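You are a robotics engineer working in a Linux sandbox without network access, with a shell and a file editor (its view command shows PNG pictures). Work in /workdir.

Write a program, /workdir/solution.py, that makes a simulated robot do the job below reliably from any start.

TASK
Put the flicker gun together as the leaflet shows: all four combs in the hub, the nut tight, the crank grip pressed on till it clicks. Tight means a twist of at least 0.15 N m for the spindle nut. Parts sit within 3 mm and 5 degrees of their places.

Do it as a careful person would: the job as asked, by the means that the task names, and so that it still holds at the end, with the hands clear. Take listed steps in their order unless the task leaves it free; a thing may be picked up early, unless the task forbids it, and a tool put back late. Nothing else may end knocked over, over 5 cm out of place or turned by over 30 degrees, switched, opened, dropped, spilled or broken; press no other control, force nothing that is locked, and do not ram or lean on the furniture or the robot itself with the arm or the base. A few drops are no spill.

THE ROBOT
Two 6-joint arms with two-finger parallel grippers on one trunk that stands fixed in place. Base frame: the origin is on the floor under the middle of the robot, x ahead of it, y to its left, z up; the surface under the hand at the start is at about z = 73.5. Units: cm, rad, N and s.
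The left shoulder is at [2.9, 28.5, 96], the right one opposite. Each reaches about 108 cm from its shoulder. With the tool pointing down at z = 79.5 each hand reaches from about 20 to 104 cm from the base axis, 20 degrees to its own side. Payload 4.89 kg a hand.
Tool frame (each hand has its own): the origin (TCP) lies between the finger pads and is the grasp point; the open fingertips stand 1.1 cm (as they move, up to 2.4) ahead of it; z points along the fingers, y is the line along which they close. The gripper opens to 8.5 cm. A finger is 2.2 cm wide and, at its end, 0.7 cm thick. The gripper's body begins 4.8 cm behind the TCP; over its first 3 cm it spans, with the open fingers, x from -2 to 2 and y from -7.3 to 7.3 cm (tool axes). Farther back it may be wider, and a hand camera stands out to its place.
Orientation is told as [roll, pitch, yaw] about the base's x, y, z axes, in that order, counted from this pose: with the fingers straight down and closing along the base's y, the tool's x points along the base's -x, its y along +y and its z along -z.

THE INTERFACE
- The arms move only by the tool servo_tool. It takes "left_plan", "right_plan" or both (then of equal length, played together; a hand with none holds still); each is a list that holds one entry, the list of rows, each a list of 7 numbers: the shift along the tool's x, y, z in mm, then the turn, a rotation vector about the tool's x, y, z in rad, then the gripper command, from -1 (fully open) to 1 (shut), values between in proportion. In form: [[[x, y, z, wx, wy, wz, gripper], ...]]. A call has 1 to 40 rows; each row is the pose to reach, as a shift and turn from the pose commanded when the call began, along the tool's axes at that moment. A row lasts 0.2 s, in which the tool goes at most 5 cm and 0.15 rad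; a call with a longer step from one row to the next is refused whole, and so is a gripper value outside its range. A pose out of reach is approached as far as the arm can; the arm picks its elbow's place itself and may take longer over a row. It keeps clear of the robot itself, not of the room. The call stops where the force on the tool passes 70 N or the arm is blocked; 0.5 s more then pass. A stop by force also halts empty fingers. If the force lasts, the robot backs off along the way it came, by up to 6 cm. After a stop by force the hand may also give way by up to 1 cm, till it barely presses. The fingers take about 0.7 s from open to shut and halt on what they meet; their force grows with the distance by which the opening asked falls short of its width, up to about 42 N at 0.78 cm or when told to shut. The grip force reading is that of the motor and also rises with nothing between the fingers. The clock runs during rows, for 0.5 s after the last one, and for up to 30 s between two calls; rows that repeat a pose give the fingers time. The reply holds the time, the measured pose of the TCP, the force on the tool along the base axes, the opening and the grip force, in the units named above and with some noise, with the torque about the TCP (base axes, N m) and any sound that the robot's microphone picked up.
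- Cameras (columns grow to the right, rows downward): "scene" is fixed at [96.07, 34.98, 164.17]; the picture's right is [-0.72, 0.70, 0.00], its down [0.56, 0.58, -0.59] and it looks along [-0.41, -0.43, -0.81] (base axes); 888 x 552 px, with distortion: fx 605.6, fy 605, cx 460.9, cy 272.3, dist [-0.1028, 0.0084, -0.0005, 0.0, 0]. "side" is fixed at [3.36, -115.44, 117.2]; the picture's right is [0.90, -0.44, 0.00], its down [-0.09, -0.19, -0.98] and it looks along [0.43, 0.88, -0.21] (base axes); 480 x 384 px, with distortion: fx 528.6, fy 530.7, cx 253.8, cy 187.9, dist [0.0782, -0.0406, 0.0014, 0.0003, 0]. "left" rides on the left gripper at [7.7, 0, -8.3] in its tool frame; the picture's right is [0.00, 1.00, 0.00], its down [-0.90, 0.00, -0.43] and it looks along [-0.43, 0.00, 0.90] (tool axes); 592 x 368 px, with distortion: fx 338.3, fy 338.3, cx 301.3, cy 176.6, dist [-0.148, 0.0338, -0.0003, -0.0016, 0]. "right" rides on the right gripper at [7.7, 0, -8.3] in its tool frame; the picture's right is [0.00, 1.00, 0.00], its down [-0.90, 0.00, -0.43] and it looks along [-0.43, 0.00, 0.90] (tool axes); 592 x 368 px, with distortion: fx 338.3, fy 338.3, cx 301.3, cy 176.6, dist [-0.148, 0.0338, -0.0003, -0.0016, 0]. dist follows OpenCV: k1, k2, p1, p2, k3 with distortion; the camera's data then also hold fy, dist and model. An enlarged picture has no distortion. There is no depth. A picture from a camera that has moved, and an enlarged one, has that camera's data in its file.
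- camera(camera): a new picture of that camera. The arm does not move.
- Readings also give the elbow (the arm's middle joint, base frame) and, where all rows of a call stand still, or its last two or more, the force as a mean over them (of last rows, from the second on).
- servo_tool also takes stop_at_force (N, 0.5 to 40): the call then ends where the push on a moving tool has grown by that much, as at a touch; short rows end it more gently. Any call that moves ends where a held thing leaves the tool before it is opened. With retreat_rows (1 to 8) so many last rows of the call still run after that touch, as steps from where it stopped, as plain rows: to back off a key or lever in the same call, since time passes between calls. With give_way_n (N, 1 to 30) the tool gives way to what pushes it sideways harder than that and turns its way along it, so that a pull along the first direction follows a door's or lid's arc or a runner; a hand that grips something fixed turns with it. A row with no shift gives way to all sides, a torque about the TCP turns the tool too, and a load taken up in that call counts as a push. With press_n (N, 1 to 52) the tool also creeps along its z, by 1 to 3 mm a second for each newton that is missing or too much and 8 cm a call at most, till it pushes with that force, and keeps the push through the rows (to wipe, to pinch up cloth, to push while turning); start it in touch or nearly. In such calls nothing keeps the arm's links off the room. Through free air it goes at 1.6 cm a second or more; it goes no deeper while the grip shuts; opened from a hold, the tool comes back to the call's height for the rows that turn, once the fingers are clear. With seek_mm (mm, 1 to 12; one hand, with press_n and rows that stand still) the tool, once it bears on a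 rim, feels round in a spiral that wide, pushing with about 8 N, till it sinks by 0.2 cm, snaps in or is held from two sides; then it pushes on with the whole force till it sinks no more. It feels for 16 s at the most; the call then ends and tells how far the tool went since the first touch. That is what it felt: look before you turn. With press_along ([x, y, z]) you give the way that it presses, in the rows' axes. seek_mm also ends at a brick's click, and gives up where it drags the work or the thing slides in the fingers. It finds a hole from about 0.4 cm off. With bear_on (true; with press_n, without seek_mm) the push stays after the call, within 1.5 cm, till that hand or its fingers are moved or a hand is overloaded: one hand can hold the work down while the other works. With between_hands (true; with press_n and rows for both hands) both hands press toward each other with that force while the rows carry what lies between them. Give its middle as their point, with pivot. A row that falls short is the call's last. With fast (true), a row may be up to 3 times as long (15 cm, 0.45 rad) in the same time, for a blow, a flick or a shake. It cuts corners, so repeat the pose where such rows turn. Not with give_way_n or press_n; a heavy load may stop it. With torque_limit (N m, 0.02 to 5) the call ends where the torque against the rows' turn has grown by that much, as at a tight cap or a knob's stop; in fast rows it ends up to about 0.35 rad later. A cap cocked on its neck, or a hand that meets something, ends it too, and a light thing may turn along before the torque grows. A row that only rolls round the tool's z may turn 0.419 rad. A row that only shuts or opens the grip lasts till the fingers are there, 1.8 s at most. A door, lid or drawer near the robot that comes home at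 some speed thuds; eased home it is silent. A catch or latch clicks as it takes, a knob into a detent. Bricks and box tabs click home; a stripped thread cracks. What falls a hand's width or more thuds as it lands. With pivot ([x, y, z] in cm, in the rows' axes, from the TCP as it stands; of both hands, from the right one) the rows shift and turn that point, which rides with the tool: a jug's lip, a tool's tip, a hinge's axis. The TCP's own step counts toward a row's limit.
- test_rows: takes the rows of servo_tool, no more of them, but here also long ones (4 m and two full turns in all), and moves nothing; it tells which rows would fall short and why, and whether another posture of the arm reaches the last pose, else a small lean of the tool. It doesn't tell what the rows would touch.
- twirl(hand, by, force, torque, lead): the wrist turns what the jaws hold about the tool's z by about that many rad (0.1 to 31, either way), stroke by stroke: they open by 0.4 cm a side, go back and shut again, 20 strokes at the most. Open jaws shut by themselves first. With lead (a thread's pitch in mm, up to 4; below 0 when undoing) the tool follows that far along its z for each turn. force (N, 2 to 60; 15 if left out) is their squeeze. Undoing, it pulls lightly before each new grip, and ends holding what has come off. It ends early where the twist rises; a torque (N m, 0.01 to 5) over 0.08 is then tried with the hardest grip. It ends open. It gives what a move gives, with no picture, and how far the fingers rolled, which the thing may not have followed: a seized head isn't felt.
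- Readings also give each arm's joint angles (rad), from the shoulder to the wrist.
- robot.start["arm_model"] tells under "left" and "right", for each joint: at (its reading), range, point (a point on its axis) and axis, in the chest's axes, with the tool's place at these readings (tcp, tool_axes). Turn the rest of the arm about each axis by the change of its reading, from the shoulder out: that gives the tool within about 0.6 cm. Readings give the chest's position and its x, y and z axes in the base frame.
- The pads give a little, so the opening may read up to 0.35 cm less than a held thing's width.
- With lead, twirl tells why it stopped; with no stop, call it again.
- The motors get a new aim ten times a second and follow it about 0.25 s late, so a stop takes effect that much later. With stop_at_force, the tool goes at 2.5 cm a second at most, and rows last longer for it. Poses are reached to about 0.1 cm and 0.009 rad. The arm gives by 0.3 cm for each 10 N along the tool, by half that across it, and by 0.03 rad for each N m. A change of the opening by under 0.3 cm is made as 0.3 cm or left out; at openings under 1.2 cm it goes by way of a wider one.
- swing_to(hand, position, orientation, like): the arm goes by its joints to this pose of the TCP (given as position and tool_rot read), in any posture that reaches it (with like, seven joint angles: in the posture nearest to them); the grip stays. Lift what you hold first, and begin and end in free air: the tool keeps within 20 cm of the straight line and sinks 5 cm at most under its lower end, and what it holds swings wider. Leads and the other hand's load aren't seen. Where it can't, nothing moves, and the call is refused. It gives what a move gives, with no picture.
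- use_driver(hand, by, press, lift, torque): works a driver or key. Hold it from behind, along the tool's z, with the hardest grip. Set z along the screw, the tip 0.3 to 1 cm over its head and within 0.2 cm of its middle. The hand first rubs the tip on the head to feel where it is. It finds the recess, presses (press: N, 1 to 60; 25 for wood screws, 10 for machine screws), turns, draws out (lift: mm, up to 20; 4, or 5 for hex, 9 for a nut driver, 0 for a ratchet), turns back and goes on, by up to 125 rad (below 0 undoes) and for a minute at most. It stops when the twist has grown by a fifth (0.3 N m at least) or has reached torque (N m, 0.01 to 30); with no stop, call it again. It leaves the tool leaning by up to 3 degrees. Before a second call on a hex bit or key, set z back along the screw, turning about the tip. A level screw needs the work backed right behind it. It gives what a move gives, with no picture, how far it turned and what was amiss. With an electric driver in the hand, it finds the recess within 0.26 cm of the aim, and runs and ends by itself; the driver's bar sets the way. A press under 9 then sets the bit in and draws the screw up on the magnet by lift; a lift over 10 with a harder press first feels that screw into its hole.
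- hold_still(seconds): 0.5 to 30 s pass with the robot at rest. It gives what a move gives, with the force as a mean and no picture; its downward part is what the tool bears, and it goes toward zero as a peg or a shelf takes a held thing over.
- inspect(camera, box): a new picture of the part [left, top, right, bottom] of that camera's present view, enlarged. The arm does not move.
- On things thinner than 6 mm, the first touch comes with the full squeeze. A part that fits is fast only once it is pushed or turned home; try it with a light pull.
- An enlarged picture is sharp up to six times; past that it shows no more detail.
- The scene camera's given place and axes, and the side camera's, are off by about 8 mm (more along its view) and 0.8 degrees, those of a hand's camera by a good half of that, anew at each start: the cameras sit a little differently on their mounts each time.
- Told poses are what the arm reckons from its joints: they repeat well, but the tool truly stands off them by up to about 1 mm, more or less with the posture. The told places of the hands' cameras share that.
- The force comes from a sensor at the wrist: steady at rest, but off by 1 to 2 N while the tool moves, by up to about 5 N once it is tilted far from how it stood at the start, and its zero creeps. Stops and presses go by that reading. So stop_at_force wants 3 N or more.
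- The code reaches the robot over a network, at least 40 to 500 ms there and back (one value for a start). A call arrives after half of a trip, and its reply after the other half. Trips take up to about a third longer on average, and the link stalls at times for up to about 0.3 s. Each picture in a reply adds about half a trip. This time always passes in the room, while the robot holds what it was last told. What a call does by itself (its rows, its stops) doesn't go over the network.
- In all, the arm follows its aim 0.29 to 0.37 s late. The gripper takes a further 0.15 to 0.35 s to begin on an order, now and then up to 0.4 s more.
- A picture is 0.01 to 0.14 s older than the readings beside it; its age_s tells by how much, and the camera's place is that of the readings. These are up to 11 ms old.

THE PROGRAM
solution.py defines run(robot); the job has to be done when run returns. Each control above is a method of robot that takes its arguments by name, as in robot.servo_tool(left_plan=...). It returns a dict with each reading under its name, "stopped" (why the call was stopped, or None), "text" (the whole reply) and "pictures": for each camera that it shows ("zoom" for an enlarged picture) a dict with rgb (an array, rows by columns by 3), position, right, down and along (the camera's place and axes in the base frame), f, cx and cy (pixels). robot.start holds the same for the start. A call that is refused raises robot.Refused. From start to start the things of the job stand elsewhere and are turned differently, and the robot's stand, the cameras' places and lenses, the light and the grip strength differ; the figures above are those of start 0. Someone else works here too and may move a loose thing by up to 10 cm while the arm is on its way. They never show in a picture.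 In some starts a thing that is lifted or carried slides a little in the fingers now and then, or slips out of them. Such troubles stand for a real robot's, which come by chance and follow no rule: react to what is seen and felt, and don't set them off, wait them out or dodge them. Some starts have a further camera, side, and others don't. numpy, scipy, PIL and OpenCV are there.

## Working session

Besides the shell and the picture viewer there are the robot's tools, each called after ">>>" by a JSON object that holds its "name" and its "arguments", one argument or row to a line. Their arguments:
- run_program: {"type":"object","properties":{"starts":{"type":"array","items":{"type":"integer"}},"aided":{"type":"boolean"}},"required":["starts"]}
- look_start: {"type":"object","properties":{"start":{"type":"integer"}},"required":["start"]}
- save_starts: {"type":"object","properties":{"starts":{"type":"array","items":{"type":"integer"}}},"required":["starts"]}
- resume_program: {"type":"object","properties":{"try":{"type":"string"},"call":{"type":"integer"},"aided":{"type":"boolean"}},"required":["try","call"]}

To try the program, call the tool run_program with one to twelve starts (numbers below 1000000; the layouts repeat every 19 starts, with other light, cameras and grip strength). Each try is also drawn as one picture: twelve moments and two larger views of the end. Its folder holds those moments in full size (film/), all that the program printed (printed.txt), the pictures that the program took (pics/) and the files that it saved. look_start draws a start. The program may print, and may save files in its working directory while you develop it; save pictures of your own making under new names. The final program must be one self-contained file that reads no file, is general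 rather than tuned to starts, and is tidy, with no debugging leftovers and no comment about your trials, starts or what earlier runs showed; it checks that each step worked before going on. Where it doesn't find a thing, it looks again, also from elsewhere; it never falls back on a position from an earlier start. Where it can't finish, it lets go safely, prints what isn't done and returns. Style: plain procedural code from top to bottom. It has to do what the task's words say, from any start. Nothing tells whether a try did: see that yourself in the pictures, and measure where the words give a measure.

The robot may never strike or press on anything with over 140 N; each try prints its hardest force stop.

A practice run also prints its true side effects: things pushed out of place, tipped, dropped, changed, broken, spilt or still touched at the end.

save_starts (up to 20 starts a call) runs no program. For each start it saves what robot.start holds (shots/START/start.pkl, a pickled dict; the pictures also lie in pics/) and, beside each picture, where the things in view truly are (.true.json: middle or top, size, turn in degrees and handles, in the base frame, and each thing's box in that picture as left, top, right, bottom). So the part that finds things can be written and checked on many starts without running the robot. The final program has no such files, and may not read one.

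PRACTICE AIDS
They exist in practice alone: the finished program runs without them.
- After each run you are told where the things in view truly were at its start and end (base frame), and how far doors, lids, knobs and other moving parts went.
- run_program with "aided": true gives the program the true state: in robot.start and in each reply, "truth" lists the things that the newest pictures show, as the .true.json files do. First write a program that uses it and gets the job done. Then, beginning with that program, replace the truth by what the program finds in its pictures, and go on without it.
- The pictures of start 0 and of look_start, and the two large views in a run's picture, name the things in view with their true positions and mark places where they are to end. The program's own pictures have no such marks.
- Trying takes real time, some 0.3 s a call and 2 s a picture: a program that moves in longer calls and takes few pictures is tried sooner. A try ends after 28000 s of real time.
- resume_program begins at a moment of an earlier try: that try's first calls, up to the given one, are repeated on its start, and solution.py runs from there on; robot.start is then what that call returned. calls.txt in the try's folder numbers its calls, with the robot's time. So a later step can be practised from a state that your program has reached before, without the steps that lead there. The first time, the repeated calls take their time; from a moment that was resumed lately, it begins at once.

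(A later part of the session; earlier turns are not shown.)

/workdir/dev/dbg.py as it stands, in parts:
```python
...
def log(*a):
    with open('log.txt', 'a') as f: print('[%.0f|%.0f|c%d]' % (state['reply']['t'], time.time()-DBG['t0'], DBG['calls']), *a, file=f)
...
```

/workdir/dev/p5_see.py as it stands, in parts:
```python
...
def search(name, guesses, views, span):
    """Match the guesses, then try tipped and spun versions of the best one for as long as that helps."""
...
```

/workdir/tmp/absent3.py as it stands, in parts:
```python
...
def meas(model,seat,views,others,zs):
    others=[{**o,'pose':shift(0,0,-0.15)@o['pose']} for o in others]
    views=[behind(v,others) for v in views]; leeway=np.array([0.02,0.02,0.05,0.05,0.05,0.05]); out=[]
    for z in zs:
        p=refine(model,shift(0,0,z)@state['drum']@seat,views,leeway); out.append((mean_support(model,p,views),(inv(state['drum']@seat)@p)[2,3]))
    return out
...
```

>>> {"name": "run_program", "arguments": {
  "starts": [50,51,52,53,54,55,56,57,58,59,60,61],
  "aided": true
}}

```text
start 50: the program ran to its end; ended at 1826 s after 647 calls; force stops 0; side effects: none; picture: runs/018_start50/film.png
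truly, at the start (base frame, cm): slotted hub middle [51.6, -26.2, 78.6], turned -103.0 degrees; spring comb middle [67.0, -26.8, 78.5], turned -90.0 degrees; spring comb middle [67.0, -38.8, 78.5], turned -90.0 degrees; spring comb middle [74.5, -26.8, 78.5], turned -90.0 degrees; spring comb middle [74.5, -38.8, 78.5], turned -90.0 degrees; flick roller middle [56.0, -36.0, 78.6], turned -90.0 degrees; side cover middle [65.6, 24.3, 76.0], turned 118.0 degrees; crank middle [43.3, 12.5, 74.6], turned -112.0 degrees; spindle nut middle [49.4, 23.2, 75.2], turned -60.0 degrees; crank grip middle [55.8, -55.9, 74.9], turned 94.0 degrees; gun drum middle [63.9, -6.6, 81.1], turned -90.0 degrees; flicker gun work board middle [65.0, -4.0, 74.9], turned -90.0 degrees
truly, at the end (base frame, cm): slotted hub middle [65.5, -3.9, 78.9], turned -90.0 degrees; spring comb middle [65.5, -7.7, 78.9], turned -90.0 degrees; spring comb middle [61.7, -3.9, 78.9], turned -180.0 degrees; spring comb middle [69.3, -3.9, 78.9], turned 0.0 degrees; spring comb middle [65.4, -0.1, 78.9], turned 90.0 degrees; flick roller middle [59.3, -0.5, 78.9], turned 15.0 degrees; side cover middle [63.8, -3.8, 84.1], turned -90.0 degrees; crank middle [68.4, -3.9, 86.1], turned 0.0 degrees; spindle nut middle [65.5, -3.9, 87.6], turned 169.0 degrees; crank grip middle [71.6, -3.9, 88.5], turned 54.0 degrees
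While fitting the hub: the fingers read 0.0 cm, so they don't hold the hub properly.
While fitting the hub: the held part slipped from the fingers.
The flicker gun is put together.

start 51: the program ran to its end; ended at 1111 s after 444 calls; force stops 0; side effects: none; picture: runs/018_start51/film.png
truly, at the start (base frame, cm): slotted hub middle [66.2, -46.1, 76.0], turned 167.0 degrees; spring comb middle [77.0, -16.8, 78.5], turned -90.0 degrees; spring comb middle [77.0, -28.8, 78.5], turned -90.0 degrees; spring comb middle [84.5, -16.9, 78.5], turned -90.0 degrees; spring comb middle [84.5, -28.9, 78.5], turned -90.0 degrees; flick roller middle [66.0, -26.0, 78.6], turned -90.0 degrees; side cover middle [77.8, 32.9, 76.0], turned 20.0 degrees; crank middle [55.6, 31.7, 75.3], turned -18.0 degrees; spindle nut middle [63.4, 29.7, 75.2], turned -168.0 degrees; crank grip middle [62.9, -33.2, 75.8], turned -105.0 degrees; gun drum middle [73.9, 3.4, 81.1], turned -90.0 degrees; flicker gun work board middle [75.0, 6.0, 74.9], turned -90.0 degrees
truly, at the end (base frame, cm): slotted hub middle [75.7, 6.1, 78.9], turned 90.0 degrees; spring comb middle [79.5, 6.2, 78.9], turned 0.0 degrees; spring comb middle [72.0, 6.1, 78.9], turned -180.0 degrees; spring comb middle [75.7, 2.4, 78.9], turned -90.0 degrees; spring comb middle [75.7, 9.9, 78.9], turned 90.0 degrees; flick roller middle [69.6, 9.6, 78.9], turned -1.0 degrees; side cover middle [74.2, 6.2, 84.1], turned -90.0 degrees; crank middle [78.7, 6.1, 86.1], turned -1.0 degrees; spindle nut middle [75.7, 6.1, 87.6], turned 114.0 degrees; crank grip middle [81.9, 6.0, 88.5], turned 173.0 degrees
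The flicker gun is put together.

start 52: the program ran to its end; ended at 1313 s after 544 calls; force stops 0; side effects: none; picture: runs/018_start52/film.png
truly, at the start (base frame, cm): slotted hub middle [50.1, -19.0, 76.0], turned -118.0 degrees; spring comb middle [77.0, -31.8, 78.5], turned -90.0 degrees; spring comb middle [77.0, -43.8, 78.5], turned -90.0 degrees; spring comb middle [84.5, -31.9, 78.5], turned -90.0 degrees; spring comb middle [84.5, -43.9, 78.5], turned -90.0 degrees; flick roller middle [66.0, -41.0, 78.6], turned -90.0 degrees; side cover middle [70.5, 24.6, 76.0], turned 91.0 degrees; crank middle [54.9, 22.5, 75.2], turned 26.0 degrees; spindle nut middle [62.4, 12.7, 75.2], turned -80.0 degrees; crank grip middle [57.9, -50.5, 75.8], turned -118.0 degrees; gun drum middle [73.9, -11.6, 81.1], turned -90.0 degrees; flicker gun work board middle [75.0, -9.0, 74.9], turned -90.0 degrees
truly, at the end (base frame, cm): slotted hub middle [75.4, -9.0, 78.9], turned 179.0 degrees; spring comb middle [75.3, -12.8, 78.9], turned -91.0 degrees; spring comb middle [71.6, -9.0, 78.9], turned 179.0 degrees; spring comb middle [75.4, -5.3, 78.9], turned 89.0 degrees; spring comb middle [79.1, -9.1, 78.9], turned -1.0 degrees; flick roller middle [69.2, -5.7, 78.9], turned 30.0 degrees; side cover middle [73.7, -9.0, 84.1], turned -89.0 degrees; crank middle [78.3, -9.0, 86.1], turned 0.0 degrees; spindle nut middle [75.4, -9.0, 87.6], turned 173.0 degrees; crank grip middle [81.5, -9.0, 88.5], turned -138.0 degrees
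While fitting the grip: the grip is no longer where it was seen.
While fitting the grip: the left arm stopped 13.0 cm short of its goal: stopped in row 12 (left hand): the arm was blocked; the commanded pose is now the measured one.
The flicker gun is put together.

start 53: the program ran to its end; ended at 1322 s after 533 calls; force stops 0; side effects: none; picture: runs/018_start53/film.png
truly, at the start (base frame, cm): slotted hub middle [71.1, -29.1, 78.6], turned 99.0 degrees; spring comb middle [82.0, -31.9, 78.5], turned -90.0 degrees; spring comb middle [82.0, -43.9, 78.5], turned -90.0 degrees; spring comb middle [89.5, -31.9, 78.5], turned -90.0 degrees; spring comb middle [89.5, -43.9, 78.5], turned -90.0 degrees; flick roller middle [71.0, -41.0, 78.6], turned -90.0 degrees; side cover middle [86.9, 17.9, 76.0], turned 24.0 degrees; crank middle [66.8, 20.2, 75.5], turned -179.0 degrees; spindle nut middle [66.5, 28.7, 75.2], turned 164.0 degrees; crank grip middle [63.2, -50.1, 75.8], turned 167.0 degrees
truly, at the end (base frame, cm): slotted hub middle [80.5, -8.8, 78.9], turned 90.0 degrees; spring comb middle [76.8, -8.8, 78.9], turned -180.0 degrees; spring comb middle [80.6, -12.6, 78.9], turned -90.0 degrees; spring comb middle [80.4, -5.1, 78.9], turned 90.0 degrees; spring comb middle [84.3, -8.8, 78.9], turned 0.0 degrees; flick roller middle [74.3, -5.4, 78.9], turned 0.0 degrees; side cover middle [78.9, -8.8, 84.1], turned -90.0 degrees; crank middle [83.4, -8.8, 86.1], turned 0.0 degrees; spindle nut middle [80.5, -8.9, 87.6], turned -22.0 degrees; crank grip middle [86.7, -8.8, 88.5], turned 81.0 degrees
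While fitting the crank: the crank is no longer where it was seen.
The flicker gun is put together.

start 54: the program ran to its end; ended at 1636 s after 671 calls; force stops 0; side effects: none; picture: runs/018_start54/film.png
truly, at the start (base frame, cm): slotted hub middle [50.1, -3.3, 78.6], turned 81.0 degrees; spring comb middle [67.0, -26.8, 78.5], turned -90.0 degrees; spring comb middle [67.0, -38.8, 78.5], turned -90.0 degrees; spring comb middle [74.5, -26.8, 78.5], turned -90.0 degrees; spring comb middle [74.5, -38.8, 78.5], turned -90.0 degrees; flick roller middle [56.0, -36.0, 78.6], turned -90.0 degrees; side cover middle [71.9, 29.7, 76.0], turned -51.0 degrees; crank middle [53.4, 34.3, 75.5], turned 171.0 degrees; spindle nut middle [32.6, 21.0, 74.3], turned -38.0 degrees; crank grip middle [50.5, -41.1, 75.8], turned -47.0 degrees; gun drum middle [63.9, -6.6, 81.1], turned -90.0 degrees; flicker gun work board middle [65.0, -4.0, 74.9], turned -90.0 degrees
truly, at the end (base frame, cm): slotted hub middle [65.5, -3.9, 78.9], turned 90.0 degrees; spring comb middle [61.7, -4.0, 78.9], turned -180.0 degrees; spring comb middle [65.6, -7.7, 78.9], turned -90.0 degrees; spring comb middle [65.5, -0.2, 78.9], turned 90.0 degrees; spring comb middle [69.3, -3.9, 78.9], turned 0.0 degrees; flick roller middle [59.3, -0.5, 78.9], turned 0.0 degrees; side cover middle [63.9, -4.0, 84.1], turned -90.0 degrees; crank middle [68.4, -3.9, 86.1], turned 0.0 degrees; spindle nut middle [65.5, -3.9, 87.6], turned 15.0 degrees; crank grip middle [71.7, -3.9, 88.5], turned 106.0 degrees
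While fitting the comb: the held part slipped from the fingers.
While fitting the crank: the held part slipped from the fingers.
While fitting the nut: the nut is no longer where it was seen.
The flicker gun is put together.

start 55: the program ran to its end; ended at 3889 s after 1631 calls; force stops 0; side effects: none; picture: runs/018_start55/film.png
truly, at the start (base frame, cm): slotted hub middle [54.2, -33.1, 78.6], turned 94.0 degrees; spring comb middle [67.0, -11.8, 78.5], turned -90.0 degrees; spring comb middle [67.0, -23.8, 78.5], turned -90.0 degrees; spring comb middle [74.5, -11.8, 78.5], turned -90.0 degrees; spring comb middle [74.5, -23.8, 78.5], turned -90.0 degrees; flick roller middle [56.0, -21.0, 78.6], turned -90.0 degrees; side cover middle [67.1, 35.0, 76.0], turned 159.0 degrees; crank middle [50.6, 49.2, 75.5], turned -104.0 degrees; spindle nut middle [45.5, 6.6, 74.6], turned -63.0 degrees; crank grip middle [58.8, -25.5, 75.8], turned -51.0 degrees; gun drum middle [63.9, 8.4, 81.1], turned -90.0 degrees; flicker gun work board middle [65.0, 11.0, 74.9], turned -90.0 degrees
truly, at the end (base frame, cm): slotted hub middle [65.4, 11.5, 78.9], turned 92.0 degrees; spring comb middle [61.6, 11.5, 78.9], turned -178.0 degrees; spring comb middle [65.2, 15.3, 78.9], turned 92.0 degrees; spring comb middle [65.5, 7.7, 78.9], turned -88.0 degrees; spring comb middle [69.1, 11.6, 78.9], turned 2.0 degrees; flick roller middle [59.2, 14.8, 78.9], turned 15.0 degrees; side cover middle [63.8, 11.6, 84.1], turned -89.0 degrees; crank middle [68.3, 11.6, 86.1], turned 1.0 degrees; spindle nut middle [65.4, 11.5, 87.6], turned 138.0 degrees; crank grip middle [71.6, 11.6, 88.5], turned -144.0 degrees
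While fitting the comb: the comb meets nothing where it should come to rest.
While fitting the comb: the held part slipped from the fingers.
While fitting the comb: the comb isn't seen.
While fitting the comb: the comb isn't seen.
While fitting the comb: the comb isn't seen.
While fitting the comb: the fingers read 0.0 cm, so they don't hold the comb properly.
While fitting the crank: the held part slipped from the fingers.
While fitting the crank: the held part slipped from the fingers.
While fitting the nut: the held part slipped from the fingers.
While fitting the nut: the held part slipped from the fingers.
While fitting the grip: the grip doesn't click on.
The flicker gun is put together.

start 56: the program ran to its end; ended at 1330 s after 460 calls; force stops 0; side effects: none; picture: runs/018_start56/film.png
truly, at the start (base frame, cm): slotted hub middle [50.8, 6.5, 77.7], turned 89.0 degrees; spring comb middle [77.0, -11.8, 78.5], turned -90.0 degrees; spring comb middle [77.0, -23.8, 78.5], turned -90.0 degrees; spring comb middle [84.5, -11.9, 78.5], turned -90.0 degrees; spring comb middle [84.5, -23.9, 78.5], turned -90.0 degrees; flick roller middle [66.0, -21.0, 78.6], turned -90.0 degrees; side cover middle [83.6, 43.0, 76.0], turned -2.0 degrees; crank middle [59.5, 31.0, 75.5], turned -81.0 degrees; spindle nut middle [61.7, 1.8, 75.2], turned 1.0 degrees; crank grip middle [63.2, -7.9, 75.8], turned -42.0 degrees; gun drum middle [73.9, 8.4, 81.1], turned -90.0 degrees; flicker gun work board middle [75.0, 11.0, 74.9], turned -90.0 degrees
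truly, at the end (base frame, cm): slotted hub middle [75.3, 11.0, 78.9], turned 92.0 degrees; spring comb middle [79.0, 11.1, 78.9], turned 2.0 degrees; spring comb middle [75.2, 14.7, 78.9], turned 92.0 degrees; spring comb middle [75.4, 7.2, 78.9], turned -88.0 degrees; spring comb middle [71.5, 10.8, 78.9], turned -178.0 degrees; flick roller middle [69.2, 14.4, 78.9], turned -1.0 degrees; side cover middle [73.6, 10.9, 84.1], turned -90.0 degrees; crank middle [78.2, 11.0, 86.1], turned -1.0 degrees; spindle nut middle [75.3, 11.0, 87.6], turned -172.0 degrees; crank grip middle [81.4, 10.9, 88.5], turned 180.0 degrees
The flicker gun is put together.

start 57: the program ran to its end; ended at 1310 s after 435 calls; force stops 0; side effects: none; picture: runs/018_start57/film.png
truly, at the start (base frame, cm): slotted hub middle [44.0, -16.5, 77.7], turned 80.0 degrees; spring comb middle [67.0, -26.8, 78.5], turned -90.0 degrees; spring comb middle [67.0, -38.8, 78.5], turned -90.0 degrees; spring comb middle [74.5, -26.8, 78.5], turned -90.0 degrees; spring comb middle [74.5, -38.8, 78.5], turned -90.0 degrees; flick roller middle [56.0, -36.0, 78.6], turned -90.0 degrees; side cover middle [65.5, 26.2, 76.0], turned -113.0 degrees; crank middle [45.8, 12.3, 75.2], turned -78.0 degrees; spindle nut middle [48.6, 22.2, 75.2], turned 175.0 degrees; crank grip middle [56.8, -22.2, 75.8], turned -120.0 degrees; gun drum middle [63.9, -6.6, 81.1], turned -90.0 degrees; flicker gun work board middle [65.0, -4.0, 74.9], turned -90.0 degrees
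truly, at the end (base frame, cm): slotted hub middle [65.7, -3.9, 78.9], turned 89.0 degrees; spring comb middle [65.7, -7.7, 78.9], turned -91.0 degrees; spring comb middle [61.9, -3.9, 78.9], turned 179.0 degrees; spring comb middle [69.5, -4.0, 78.9], turned -1.0 degrees; spring comb middle [65.8, -0.2, 78.9], turned 89.0 degrees; flick roller middle [59.6, -0.5, 78.9], turned 0.0 degrees; side cover middle [64.1, -4.0, 84.1], turned -90.0 degrees; crank middle [68.6, -4.0, 86.1], turned -1.0 degrees; spindle nut middle [65.6, -4.0, 87.6], turned 26.0 degrees; crank grip middle [71.8, -4.1, 88.5], turned -136.0 degrees
The flicker gun is put together.

start 58: the program ran to its end; ended at 1490 s after 562 calls; force stops 0; side effects: none; picture: runs/018_start58/film.png
truly, at the start (base frame, cm): slotted hub middle [48.6, -16.6, 78.6], turned 53.0 degrees; spring comb middle [67.0, -26.8, 78.5], turned -90.0 degrees; spring comb middle [67.0, -38.8, 78.5], turned -90.0 degrees; spring comb middle [74.5, -26.8, 78.5], turned -90.0 degrees; spring comb middle [74.5, -38.8, 78.5], turned -90.0 degrees; flick roller middle [56.0, -36.0, 78.6], turned -90.0 degrees; side cover middle [70.4, 22.2, 76.0], turned -77.0 degrees; crank middle [50.0, 22.2, 76.3], turned 111.0 degrees; spindle nut middle [48.4, 33.0, 75.2], turned 57.0 degrees; crank grip middle [51.5, -42.2, 75.8], turned 45.0 degrees; gun drum middle [63.9, -6.6, 81.1], turned -90.0 degrees; flicker gun work board middle [65.0, -4.0, 74.9], turned -90.0 degrees
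truly, at the end (base frame, cm): slotted hub middle [65.4, -4.0, 78.9], turned 90.0 degrees; spring comb middle [61.6, -3.9, 78.9], turned 180.0 degrees; spring comb middle [65.4, -7.7, 78.9], turned -90.0 degrees; spring comb middle [65.4, -0.2, 78.9], turned 90.0 degrees; spring comb middle [69.2, -3.9, 78.9], turned 0.0 degrees; flick roller middle [59.3, -0.6, 78.9], turned 18.0 degrees; side cover middle [63.9, -4.1, 84.1], turned -90.0 degrees; crank middle [68.3, -4.0, 86.1], turned 0.0 degrees; spindle nut middle [65.4, -4.0, 87.6], turned 93.0 degrees; crank grip middle [71.5, -4.0, 88.5], turned 128.0 degrees
While fitting the nut: the nut doesn't come tight.
The flicker gun is put together.

start 59: the program ran to its end; ended at 1311 s after 465 calls; force stops 0; side effects: none; picture: runs/018_start59/film.png
truly, at the start (base frame, cm): slotted hub middle [58.7, -11.5, 78.6], turned -48.0 degrees; spring comb middle [67.0, -11.8, 78.5], turned -90.0 degrees; spring comb middle [67.0, -23.8, 78.5], turned -90.0 degrees; spring comb middle [74.5, -11.8, 78.5], turned -90.0 degrees; spring comb middle [74.5, -23.8, 78.5], turned -90.0 degrees; flick roller middle [56.0, -21.0, 78.6], turned -90.0 degrees; side cover middle [70.8, 45.0, 76.0], turned 15.0 degrees; crank middle [49.3, 49.1, 75.5], turned -139.0 degrees; spindle nut middle [54.5, 24.7, 75.2], turned -144.0 degrees; crank grip middle [45.4, -27.9, 75.2], turned -124.0 degrees; gun drum middle [63.9, 8.4, 81.1], turned -90.0 degrees; flicker gun work board middle [65.0, 11.0, 74.9], turned -90.0 degrees
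truly, at the end (base frame, cm): slotted hub middle [65.7, 11.0, 78.9], turned 0.0 degrees; spring comb middle [65.7, 7.2, 78.9], turned -90.0 degrees; spring comb middle [61.9, 10.9, 78.9], turned 180.0 degrees; spring comb middle [65.8, 14.7, 78.9], turned 90.0 degrees; spring comb middle [69.5, 10.9, 78.9], turned 0.0 degrees; flick roller middle [59.6, 14.5, 78.9], turned 0.0 degrees; side cover middle [64.0, 11.0, 84.1], turned -90.0 degrees; crank middle [68.6, 11.0, 86.1], turned -1.0 degrees; spindle nut middle [65.7, 11.0, 87.6], turned 56.0 degrees; crank grip middle [71.8, 10.9, 88.5], turned 158.0 degrees
The flicker gun is put together.

start 60: the program ran to its end; ended at 2127 s after 897 calls; force stops 0; side effects: none; picture: runs/018_start60/film.png
truly, at the start (base frame, cm): slotted hub middle [40.7, -9.2, 77.7], turned -50.0 degrees; spring comb middle [67.0, -21.8, 78.5], turned -90.0 degrees; spring comb middle [67.0, -33.8, 78.5], turned -90.0 degrees; spring comb middle [74.5, -21.8, 78.5], turned -90.0 degrees; spring comb middle [74.5, -33.8, 78.5], turned -90.0 degrees; flick roller middle [56.0, -31.0, 78.6], turned -90.0 degrees; side cover middle [68.4, 28.4, 76.0], turned -87.0 degrees; crank middle [55.2, 38.2, 75.5], turned -85.0 degrees; spindle nut middle [33.2, 14.9, 74.3], turned -22.0 degrees; crank grip middle [55.0, -45.8, 75.4], turned -169.0 degrees; gun drum middle [63.9, -1.6, 81.1], turned -90.0 degrees; flicker gun work board middle [65.0, 1.0, 74.9], turned -90.0 degrees
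truly, at the end (base frame, cm): slotted hub middle [65.5, 0.7, 78.9], turned -2.0 degrees; spring comb middle [61.7, 0.9, 78.9], turned 178.0 degrees; spring comb middle [65.4, -3.0, 78.9], turned -92.0 degrees; spring comb middle [69.2, 0.5, 78.9], turned -2.0 degrees; spring comb middle [65.6, 4.5, 78.9], turned 88.0 degrees; flick roller middle [59.5, 4.3, 78.9], turned -2.0 degrees; side cover middle [63.9, 0.7, 84.1], turned -91.0 degrees; crank middle [68.5, 0.7, 86.1], turned -2.0 degrees; spindle nut middle [65.5, 0.8, 87.6], turned -164.0 degrees; crank grip middle [71.7, 0.6, 88.5], turned 38.0 degrees
While fitting the hub: the held part slipped from the fingers.
While fitting the comb: the comb meets nothing where it should come to rest.
While fitting the comb: the held part slipped from the fingers.
While fitting the grip: the held part slipped from the fingers.
The flicker gun is put together.

start 61: the program ran to its end; ended at 1186 s after 461 calls; force stops 0; side effects: none; picture: runs/018_start61/film.png
truly, at the start (base frame, cm): slotted hub middle [70.4, -7.6, 78.6], turned 173.0 degrees; spring comb middle [82.0, -11.9, 78.5], turned -90.0 degrees; spring comb middle [82.0, -23.9, 78.5], turned -90.0 degrees; spring comb middle [89.5, -11.9, 78.5], turned -90.0 degrees; spring comb middle [89.5, -23.9, 78.5], turned -90.0 degrees; flick roller middle [71.0, -21.0, 78.6], turned -90.0 degrees; side cover middle [85.6, 36.2, 76.0], turned -76.0 degrees; crank middle [66.5, 35.5, 76.2], turned 31.0 degrees; spindle nut middle [72.2, 23.8, 75.2], turned -91.0 degrees; crank grip middle [67.6, -26.6, 75.8], turned -43.0 degrees; gun drum middle [78.9, 8.4, 81.1], turned -90.0 degrees; flicker gun work board middle [80.0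, 11.0, 74.9], turned -90.0 degrees
truly, at the end (base frame, cm): slotted hub middle [80.6, 11.2, 78.9], turned -180.0 degrees; spring comb middle [84.3, 11.1, 78.9], turned 0.0 degrees; spring comb middle [80.6, 14.9, 78.9], turned 90.0 degrees; spring comb middle [80.6, 7.4, 78.9], turned -90.0 degrees; spring comb middle [76.8, 11.1, 78.9], turned -180.0 degrees; flick roller middle [74.4, 14.5, 78.9], turned -15.0 degrees; side cover middle [78.9, 11.1, 84.1], turned -90.0 degrees; crank middle [83.4, 11.1, 86.1], turned 0.0 degrees; spindle nut middle [80.5, 11.1, 87.6], turned -179.0 degrees; crank grip middle [86.7, 11.1, 88.5], turned 120.0 degrees
The flicker gun is put together.
```

```bash
cd /workdir; python3 tmp/brief.py runs/018_start50 | head -9 | cut -c1-250; python3 tmp/brief.py runs/018_start52 | tail -8 | cut -c1-250; python3 tmp/brief.py runs/018_start55 | cut -c1-330; python3 tmp/brief.py runs/018_start58 | tail -6| cut -c1-250;  python3 tmp/brief.py runs/018_start60 | grep -B2 -A2 "meets nothing" | cut -c1-250
```

```text
===== 018_start50 [1826|1634|c647] end 10
hub    M.16(-0.01) cov.38 cov.94 hub.95 gri.89 rol.96 nut.87 com.78 com.76 com.84 com.80 cra.87 missing []
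       r c0.8 t0/0 T.90 T.93
   [284|205|c117] TROUBLE the fingers read 0.0 cm, so they don't hold the hub properly < check_width<take<place_part<install<assemble<run
       M.16(-0.00) cov.94 hub.92 gri.86 rol.95 nut.87 com.76 com.76 com.78 com.78 cra.81 missing []
       r c0.8 t0/0 T.92 T.91 ['heard: thud', 'stopped in row 6 (right hand): the held thing left the tool;
   [522|367|c213] TROUBLE the held part slipped from the fingers < call<follow<travel<carry<put_on<place_part<install<assemble
       M.16(0.00) cov.92 hub.88 gri.88 rol.94 nut.81 com.72 com.74 com.72 com.74 cra.85 missing []
       r c0.8 t0/0 T.92 T.92 H.89(0.01,-0.1°) S.93 11.72 0.70 M.87(-0.00)
crank  l c0.4 t9/0 T.83 T.70 H.54(0.03,0.4°) S.75 -0.02 M.66(0.04)
nut    l c0.3 t1/0 T.75 T.79 H.60(-0.00,0.7°) S.61 0.64 tw12 tw12 tw12 tw3* M.84(-0.01)
grip   r c3.4 t41/41 T.13
   [1081|1298|c441] TROUBLE the grip is no longer where it was seen < take<place_part<install<assemble<run
       M.14(0.00) gri.21 ['the left forearm leant on something, up to 36 N', 'stops so far: 1', 'stopp
   [1155|1356|c473] TROUBLE the left arm stopped 13.0 cm short of its goal: stopped in row 12 (left hand): the arm was blocked; the commanded pose is now the measured one < 
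       ['the left forearm leant on something, up to 9 N', 'stops so far: 1'] ['stops so far: 1'] ['stops so far: 1'] ['stops so far: 1'] ['stops so far: 1'] ['stops so far: 1'] ['stops so far: 1'] ['stops so far: 1'] ['stops so far: 1'] ['stops so fa
       r c3.2 t23/57 ['stops so far: 1'] ['stops so far: 1'] ['stops so far: 1'] ['stops so far: 1'] ['stops so far: 1'] T.80 ['stops so far: 1'] ['stops so far: 1'] ['stops so far: 1'] T.82 ['stops so far: 1'] ['stops so far: 1'] ['stops so far: 1']
===== 018_start55 [3889|3460|c1631] end 10
hub    M.11(0.00) cov.94 hub.90 gri.83 rol.95 nut.79 com.67 com.72 com.72 com.75 cra.20 cra.21 cra.83 missing []
       r c0.8 t0/0 T.88 T.92 H.81(-0.01,-0.0°) S.91 0.07 M.82(-0.00)
comb   r c0.9 t2/0 T.73 T.79 H.76(-1.52,-4.7°) S.83 7.72 -0.52!
   [371|338|c169] TROUBLE the comb meets nothing where it should come to rest < sink<insert<put_on<place_part<install<assemble
       H.53(0.19,0.2°) -0.32 cov.95 gri.84 rol.90 nut.78 com.73 com.68 com.70 com.74 cra.76 missing []
       r c0.6 t8/5 T.73 T.76 H.62(-0.04,-0.4°) S.84 -0.04  twist 3.8 M.63(-0.00)
comb   r c0.5 t7/5 T.75 T.80 H.65(-0.47,-3.3°) S.74 0.20  twist -2.4 M.59(-0.00) M.31(-0.00)
comb   r c0.9 t3/0 T.75 T.74 ['stopped in row 4 (right hand): the held thing left the tool; the commanded 
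   [769|703|c355] TROUBLE the held part slipped from the fingers < call<follow<travel<carry<put_on<place_part<install<assemble
       cov.92 gri.92 rol.94 nut.78 com.23 com.76 com.22 com.29 com.34 com.25 com.31 com.29 com.45 cra.29 cra.23 cra.20 cra.21 cra.29 missing ['comb', 'crank']
       r c0.9 t2/0 T.74 T.83 H.63(0.05,-0.7°) S.76 0.09 M.69(-0.00)
comb  
   [1189|1031|c519] TROUBLE the comb isn't seen < install<assemble<run<_run_code<_run_module_as_main
       M.33(-0.01) cov.95 gri.93 rol.93 nut.81 com.30 com.23 com.28 com.25 com.41 com.46 com.33 com.38 com.28 cra.32 cra.30 cra.78 missing ['comb']
      
   [1474|1244|c629] TROUBLE the comb isn't seen < install<assemble<run<_run_code<_run_module_as_main
       cov.94 gri.87 rol.93 nut.78 com.26 com.29 com.24 com.27 com.33 com.35 com.43 com.36 com.30 cra.23 cra.27 cra.32 cra.72 missing ['comb']
      
   [1839|1477|c759] TROUBLE the comb isn't seen < install<assemble<run<_run_code<_run_module_as_main
       cov.94 gri.91 rol.94 nut.78 com.24 com.27 com.21 com.27 com.52 cra.23 cra.85 missing []
       r c10.2 t62/31 T.43 T.38
   [2059|1624|c858] TROUBLE the fingers read 0.0 cm, so they don't hold the comb properly < check_width<take<place_part<install<assemble<run
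       M.32(-0.01) cov.95 gri.85 rol.91 nut.78 com.29 com.27 com.18 com.31 com.70 cra.80 missing []
       RELAY r c5.4 t37/53 T.56 T.63 H.80(0.07,-0.3°) -0.02 r c1.3 t3/5 T.76 T.73 H.72(-0.22,0.1°) S.79 -0.15 M.70(0.01)
roller r c0.2 t0/0 T.84 T.95 H.60(0.02,-0.2°) S.70 0.05 M.94(-0.00)
cover  l c0.6 t0/0 T.93 T.94 H.86(0.01,-0.2°) -0.04 M.88(-0.00)
crank  l c1.2 t1/0 T.76 T.61 ['stopped in row 7 (left hand): the held thing left the tool; the commanded p
   [2595|2070|c1091] TROUBLE the held part slipped from the fingers < call<follow<move<rise<lift<place_part<install<assemble
       M.13(-0.00) gri.89 nut.78 cra.27 cra.22 cra.23 cra.77 missing []
       l c0.4 t0/0 T.77 T.59 ['heard: thud', 'stopped in row 12 (left hand): the held thing left the tool;
   [2802|2201|c1177] TROUBLE the held part slipped from the fingers < call<follow<travel<carry<put_on<place_part<install<assemble
       M.12(-0.01) gri.92 nut.73 cra.22 cra.77 missing []
       l c1.1 t1/0 T.84 T.67 H.62(0.18,4.3°) S.81 1.78 1.75 1.85 1.85 1.84 1.84 1.83 1.83 1.67 1.68 1.69 1.69 1.67 1.64 H.49(0.05,0.9°) S.81 1.85 1.85 1.86 1.86 1.86 1.86 1.87 1.87 1.75 1.77 1.75 1.74 1.78 1.81 H.62(-0.05,2.1°) S.80 1.69 1.66 1.69 1.69 1.79 1.79 1.77 1.77 1.64 1.62 0.37 M.73(0.16)
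nut    l c2.2 t43/0 T.66 T.82 ['stopped in row 4 (left hand): the held thing left the tool; the commanded p
   [3206|2667|c1402] TROUBLE the held part slipped from the fingers < call<follow<travel<carry<put_on<place_part<install<assemble
       M.17(-0.00) gri.83 nut.80 missing []
       l c0.8 t15/0 T.77 T.79 ['stopped in row 7 (left hand): the held thing left the tool; the commanded p
   [3329|2754|c1458] TROUBLE the held part slipped from the fingers < call<follow<move<rise<lift<place_part<install<assemble
       M.15(-0.00) gri.89 nut.76 missing []
       l c2.2 t43/0 T.66 T.77 H.52(-0.07,0.6°) S.57 0.59 tw12 tw12 tw12 tw3* M.82(-0.02)
grip   r c2.8 t39/41 T.90 T.90 H.37(-0.53,-2.9°) S.80 0.59
   [3759|3322|c1576] TROUBLE the grip doesn't click on < press_on<place_part<install<assemble<run
       -1.94 M.79(0.05) missing []
       l c0.0 t0/0 T.83 T.81 0.16 ['heard: snap'] 30 M.79(-0.00)
crank  l c0.9 t0/0 T.87 T.84 H.64(0.04,0.3°) S.76 1.68 1.66 1.79 1.78 1.79 1.79 1.59 1.58 1.64 1.61 1.67 1.67 1.71 1.69 H.60(0.00,0.2°) S.76 1.64 1.63 1.80 1.62 1.61 0.07 M.66(0.05)
nut    l c0.2 t1/0 T.85 T.83 H.43(-0.23,-6.0°) S.70 0.50 tw12 tw12 tw12 tw6* tw0*
   [1248|1463|c463] TROUBLE the nut doesn't come tight < screw_on<place_part<install<assemble<run
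       M.82(-0.02) gri.91 missing []
       r c0.7 t0/0 T.82 T.89 0.01 tw0* M.85(0.01)
grip   r c3.2 t23/57 T.86 T.97 H.80(-0.00,-0.5°) S.49 0.11 ['heard: snap'] 30 M.83(-0.01)
       r c0.8 t0/0 T.91 T.90 H.84(-0.07,-0.1°) S.90 -0.02 M.85(-0.02)
comb   r c0.5 t7/5 T.75 T.75 H.76(-1.34,-4.9°) S.84 -0.53!
   [562|458|c260] TROUBLE the comb meets nothing where it should come to rest < sink<insert<put_on<place_part<install<assemble
       H.68(0.00,-0.0°) 1.44 1.44 1.44 1.44 1.45 1.45 1.45 1.44 -0.48 cov.94 gri.86 rol.93 nut.86 com.76 com.77 com.72 com.76 cra.25 cra.22 cra.85 missing []
       r c0.9 t2/0 T.74 T.66 H.79(-0.17,-0.1°) S.83 -0.19 M.68(0.00)
```

```bash
cd /workdir; grep -B6 -A1 "fingers read 0.0" runs/018_start50/log.txt | cut -c1-250; grep "search hub" runs/018_start50/log.txt | cut -c1-200; echo; grep -B7 -A3 "forearm leant on something, up to 36" runs/018_start52/log.txt | cut -c1-420; grep "search grip" runs/018_start52/log.txt | cut -c1-200; echo; grep "twirl" runs/018_start58/log.txt | tail -3 | cut -c1-500; grep "twirl" runs/018_start57/log.txt | tail -1 | cut -c1-500
```

```text
[249|179|c105]    search crank q 0.87 at [43.8 14.4 75.5] centre [43.24 12.62 74.66] tilt 0 true [([43.3, 12.5, 74.6], -112.0, 0)] v041
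[249|179|c105] surveyed board [64.97 -3.98 74.39] lean -0.0 0.0 head 0.1 missing []
[249|185|c105]    plan direct right hub cost 0.8 grasp [-0.00 0.00 8.81] lean -0.0 -0.0 head -64.3 | pick tilt 0 str 38.0 roll -0.16 | put tilt 0 str 60.4 roll -0.06 cpu 2.6
[266|193|c110]    take hub q 0.90 change [0.01 0.02 0.06] lean 0.1 -0.1 head -0.1 v043
[275|198|c114]    take hub q 0.93 change [0.04 -0.05 -0.03] lean -0.2 0.1 head 0.1 v044
[282|203|c116]    lower False [ 51.59 -26.24  83.29] F [0.  0.  0.4] w 6.65
[284|205|c117] TROUBLE the fingers read 0.0 cm, so they don't hold the hub properly < check_width<take<place_part<install<assemble<run
[326|230|c140]    find_gun gun q 0.71 change [-0.06 -0.01 -0.00] lean 0.0 0.0 head -0.1 v049
[155|109|c65]    search hub q 0.95 at [ 51.6 -24.2  78.6] centre [ 51.55 -26.23  78.55] tilt 0 true [([51.6, -26.2, 78.6], -103.0, 0)] v025
[375|265|c157]    search hub q 0.92 at [ 58.  -29.2  78.6] centre [ 57.5  -29.73  78.57] tilt 0 true [([57.5, -29.7, 78.6], -104.0, 0)] v059
[615|428|c253]    search hub q 0.88 at [ 57.6 -31.   78.6] centre [ 57.71 -29.77  78.56] tilt 0 true [([57.7, -29.8, 78.6], -107.0, 0)] v093

[1108|1325|c460]    find_gun gun q 0.41 change [-0.14 0.07 0.03] lean 0.0 0.0 head 1.9 v122
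[1131|1339|c465]    inspect_gun gun q 0.82 change [0.15 -0.08 -0.02] lean 0.0 0.0 head -0.5 v128
[1131|1341|c465]    inspect_gun gun q 0.74 change [0.15 -0.08 -0.02] lean 0.0 0.0 head -0.5 v128
[1131|1342|c465]      again hub q 0.00 [0.00 -0.00 -0.00] lean 0.0 0.0 head -0.0 
[1131|1343|c465]    measured grip q 0.14 [0.00 0.00 0.00] lean 0.1 0.1 head -0.0 [([55.8, -66.1, 74.9], 97.0, 80)]
[1131|1343|c465]    survey board q 0.64 change [-0.05 -0.15 0.00] lean 0.0 -0.0 head -0.1 v126
[1151|1354|c472]    search grip q 0.21 at [48.7 46.6 76. ] centre [50.72 45.22 75.45] tilt 70 true [([55.8, -66.1, 74.9], 97.0, 80)] v130
[1151|1356|c473]    > servo_tool ['the left forearm leant on something, up to 36 N', 'stops so far: 1', 'stopped in row 12 (left hand): the arm was blocked; the commanded pose is now the measured one'] 
[1155|1356|c473] TROUBLE the left arm stopped 13.0 cm short of its goal: stopped in row 12 (left hand): the arm was blocked; the commanded pose is now the measured one < travel<views_of<close_views<examine<find_loose<survey<assemble
[1155|1358|c474]    > servo_tool ['the left forearm leant on something, up to 9 N', 'stops so far: 1'] 
[1159|1359|c475]    > servo_tool ['stops so far: 1'] 
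[133|106|c63]    search grip q 0.88 at [ 57.8 -50.5  76.9] centre [ 57.91 -50.54  75.85] tilt 83 true [([57.9, -50.5, 75.8], -118.0, 82)] v025
[1151|1354|c472]    search grip q 0.21 at [48.7 46.6 76. ] centre [50.72 45.22 75.45] tilt 70 true [([55.8, -66.1, 74.9], 97.0, 80)] v130
[1230|1411|c506]    search grip q 0.80 at [ 55.3 -66.   76. ] centre [ 55.78 -66.13  74.9 ] tilt 80 true [([55.8, -66.1, 74.9], 97.0, 80)] v143

[1202|1457|c462]    > twirl ['fingers rolled: 6.475', 'strokes: 3', 'stopped: the grip shut on nothing'] 
[1245|1463|c463]    > twirl ['fingers rolled: 0.0', 'strokes: 0', 'stopped: the jaws are shut, and hold nothing'] 
[1360|1580|c512]    > twirl ['fingers rolled: 0.0', 'strokes: 2', 'stopped: the twist at the wrist rose to the torque asked for'] 
[1145|1278|c388]    > twirl ['fingers rolled: 3.683', 'strokes: 3', 'stopped: the twist at the wrist rose to the torque asked for'] 
```

```bash
cd /workdir; grep "hold q 0.43" runs/018_start58/log.txt | cut -c1-200; cat > tmp/peck.py <<'E'
import sys,re
name=sys.argv[1]
for d in sys.argv[2:]:
    L=open(d+'/log.txt').read().split('== '+name)[1].split('] == ')[0].splitlines(); seq=[]; hold=''; meas=''
    for l in L:
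        m=re.search(r'lower (\w+) \[(\S+) (\S+) (\S+)\] lean (\S+) (\S+) head (\S+)',l)
        if m: seq.append([float(m[k]) for k in (2,3,4,7)])
        if 'hold q' in l: hold=l[l.index('hold q')+5:l.index(' w ')]
        if 'plan' in l: g=l[l.index('grasp'):l.index('| pick')]
        if 'measured' in l: meas=l[l.index(' q '):l.index('[(')]
    print(d[-2:],len(seq),'first',seq[0],'last',seq[-1],'|',hold,'|',meas[8:], '|',g[-12:])
E
python3 tmp/peck.py crank runs/013_* runs/018_*
```

```text
[1041|1087|c455]    hold q 0.43 [0.18 -0.05 -0.23] lean 0.6 -6.0 head -0.0 w 2.68 believed [65.83 -4.22 90.05] [([65.7, -4.1, 90.2], 27.0, 0)] v113 cpu 1
38 9 first [-0.05, -0.05, 1.55, -0.1] last [-0.12, -0.07, 0.0, 2.0] | q 0.66 [0.01 0.01 0.01] lean 0.1 -0.2 head -0.5 | [-0.04 -0.02 0.04] lean 0.1 1.4 head 1.1  | .0 head 0.0 
39 7 first [0.03, 0.04, 1.59, 0.1] last [-0.05, 0.09, 0.03, -0.4] | q 0.62 [0.00 0.00 0.01] lean -0.0 0.2 head -0.9 | [-0.04 0.05 0.06] lean -0.6 1.8 head -0.6  | .0 head 0.0 
40 10 first [-0.05, -0.04, 1.51, 0.2] last [-0.13, -0.03, -0.05, 1.7] | q 0.76 [0.10 -0.03 -0.03] lean 0.1 -0.3 head -0.2 | [-0.04 0.00 0.02] lean -0.2 1.4 head 1.9  |  head 180.0 
41 1 first [0.02, -0.02, -0.04, 0.1] last [0.02, -0.02, -0.04, 0.1] | q 0.65 [0.01 0.02 -0.08] lean 0.0 -0.6 head -0.4 | [0.00 -0.03 0.09] lean 0.0 2.3 head 0.3  | .0 head 0.0 
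42 2 first [-0.01, -0.09, 1.28, -0.1] last [0.0, -0.09, -0.14, -0.2] | q 0.49 [0.01 -0.00 -0.12] lean 0.1 -0.5 head -0.6 | [-0.05 -0.01 0.02] lean 0.4 1.6 head 0.5  | .0 head 0.0 Traceback (most recent call last):
  File "/workdir/tmp/peck.py", line 10, in <module>
    if 'measured' in l: meas=l[l.index(' q '):l.index('[(')]
                               ~~~~~~~^^^^^^^
ValueError: substring not found
```

```bash
cd /workdir; sed -i "s/l\[l.index(' q '):l.index('\[(')\]/l[l.index(' q '):][:58]/" tmp/peck.py; python3 tmp/peck.py crank runs/013_start4[3-9] runs/018_* | cut -c1-200
```

```text
Traceback (most recent call last):
  File "/workdir/tmp/peck.py", line 10, in <module>
    if 'measured' in l: meas=l[l.index(' q '):][:58]
                               ~~~~~~~^^^^^^^
ValueError: substring not found
```

```bash
cd /workdir; sed -i "s/if 'measured' in l:/if 'measured '+name in l:/" tmp/peck.py; python3 tmp/peck.py crank runs/013_start4[3-9] runs/018_* | cut -c1-200
```

```text
43 1 first [0.01, 0.01, 0.13, -0.2] last [0.01, 0.01, 0.13, -0.2] | q 0.49 [-0.01 -0.04 0.06] lean -0.1 0.5 head 0.2 | [0.03 -0.01 0.05] lean -0.2 1.8 head 0.7 [([78.6,  | .0 head 0.0 
44 1 first [0.1, -0.03, 0.02, -0.4] last [0.1, -0.03, 0.02, -0.4] | q 0.74 [-0.00 -0.04 0.03] lean -0.2 -0.4 head 1.1 | [-0.04 -0.00 0.04] lean -0.1 2.0 head 0.7 [([78.5, |  head 180.0 
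45 7 first [-0.05, 0.01, 1.86, 0.4] last [-0.07, -0.06, 0.17, -0.3] | q 0.56 [-0.01 0.04 0.06] lean -0.0 0.8 head -0.8 | [-0.11 -0.02 0.08] lean 0.7 2.2 head 0.8 [([73.7,  | .0 head 0.0 
46 8 first [0.03, 0.03, 1.67, 0.1] last [-0.07, 0.11, 0.12, -0.2] | q 0.49 [-0.01 -0.00 0.07] lean -0.0 0.5 head 0.1 | [-0.01 0.05 0.03] lean -0.4 1.2 head -0.9 [([78.6, | .0 head 0.0 
47 1 first [0.07, -0.04, 0.04, -0.0] last [0.07, -0.04, 0.04, -0.0] | q 0.52 [-0.11 0.02 0.02] lean -0.1 4.7 head 0.0 | [-0.01 -0.06 0.05] lean 0.5 1.4 head 0.7 [([73.3,  | .0 head 0.0 
48 7 first [-0.0, 0.1, 1.6, 0.4] last [-0.04, 0.17, 0.04, -0.0] | q 0.58 [-0.02 -0.03 0.07] lean -0.1 0.6 head 1.0 | [-0.01 0.06 -0.02] lean -1.0 1.4 head 1.3 [([73.4, | .0 head 0.0 
49 2 first [-0.01, 0.04, 1.4, 0.0] last [-0.03, 0.01, -0.07, 0.0] | q 0.56 [-0.01 0.04 -0.10] lean -0.0 -0.4 head -0.3 | [-0.08 0.01 0.05] lean -0.1 1.9 head -0.1 [([68.6, | .0 head 0.0 
50 1 first [0.02, -0.06, 0.11, 0.1] last [0.02, -0.06, 0.11, 0.1] | q 0.58 [-0.11 -0.01 0.08] lean -0.0 3.5 head 0.1 | [0.03 -0.01 0.04] lean -0.2 0.7 head -0.4 [([68.5, | .0 head 0.0 
51 1 first [-0.02, -0.0, -0.08, 0.0] last [-0.02, -0.0, -0.08, 0.0] | q 0.57 [0.01 -0.03 -0.08] lean -0.0 -0.8 head 0.8 | [-0.07 -0.05 0.05] lean 0.5 1.2 head 1.0 [([78.7,  | .0 head 0.0 
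52 1 first [0.05, -0.02, -0.02, -0.3] last [0.05, -0.02, -0.02, -0.3] | q 0.54 [-0.00 -0.04 0.03] lean -0.1 0.4 head -0.1 | [0.02 0.04 0.04] lean -0.2 2.1 head 0.2 [([78.4, - | .0 head 0.0 
53 1 first [0.04, -0.03, -0.06, -0.2] last [0.04, -0.03, -0.06, -0.2] | q 0.61 [0.00 0.06 -0.09] lean 0.0 -0.4 head -0.7 | [-0.00 -0.00 0.06] lean 0.2 1.6 head 0.3 [([83.5,  | .0 head 0.0 
54 7 first [-0.04, 0.03, 1.7, -0.1] last [-0.14, 0.05, 0.09, 0.0] | q 0.59 [0.02 -0.07 0.08] lean -0.1 0.2 head 0.4 | [-0.01 0.06 0.03] lean -0.1 0.5 head -0.6 [([68.5, | .0 head 0.0 
55 39 first [-0.0, -0.02, 1.78, -0.0] last [-0.12, -0.14, 0.37, -1.7] | q 0.62 [-0.04 0.01 -0.05] lean 0.6 2.1 head -16.1 | [-0.03 -0.08 0.16] lean -0.8 2.3 head 0.7 [([68.3, | .0 head 0.0 
56 1 first [0.03, 0.01, 0.16, 0.1] last [0.03, 0.01, 0.16, 0.1] | q 0.62 [-0.00 -0.02 0.14] lean -0.1 0.4 head 0.5 | [0.02 0.05 0.09] lean -0.0 2.4 head 0.0 [([78.3, 1 | .0 head 0.0 
57 6 first [-0.03, -0.03, 1.45, 0.1] last [-0.11, 0.03, -0.06, 0.1] | q 0.80 [-0.04 -0.02 -0.06] lean 0.1 -0.6 head -0.9 | [-0.07 0.02 0.04] lean 0.3 1.3 head 0.7 [([68.6, - | .2 head 0.0 
58 20 first [-0.11, -0.03, 1.68, 0.2] last [-0.11, 0.1, 0.07, 0.2] | q 0.60 [0.00 0.00 0.00] lean -0.1 0.2 head -0.1 | [-0.07 0.05 0.05] lean -0.1 1.5 head 0.7 [([68.6,  | .0 head 0.0 
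59 2 first [-0.0, 0.14, 1.43, -0.1] last [0.04, 0.1, -0.04, -0.1] | q 0.76 [-0.05 0.01 -0.06] lean -0.1 -0.4 head -0.7 | [-0.02 0.01 0.03] lean -0.2 1.7 head 0.4 [([68.6,  |  head 180.0 
60 5 first [0.04, 0.08, 1.55, -0.2] last [0.03, 0.14, 0.01, -1.7] | q 0.65 [-0.01 0.03 -0.03] lean -0.1 0.1 head 0.2 | [-0.01 0.04 0.07] lean -0.7 1.7 head -0.8 [([68.5, | .0 head 0.0 
61 1 first [0.01, 0.02, -0.03, -0.1] last [0.01, 0.02, -0.03, -0.1] | q 0.61 [0.01 -0.03 -0.05] lean -0.0 -0.5 head 0.8 | [-0.00 -0.04 0.08] lean 0.5 1.5 head 0.5 [([83.5,  | .0 head 0.0 
```

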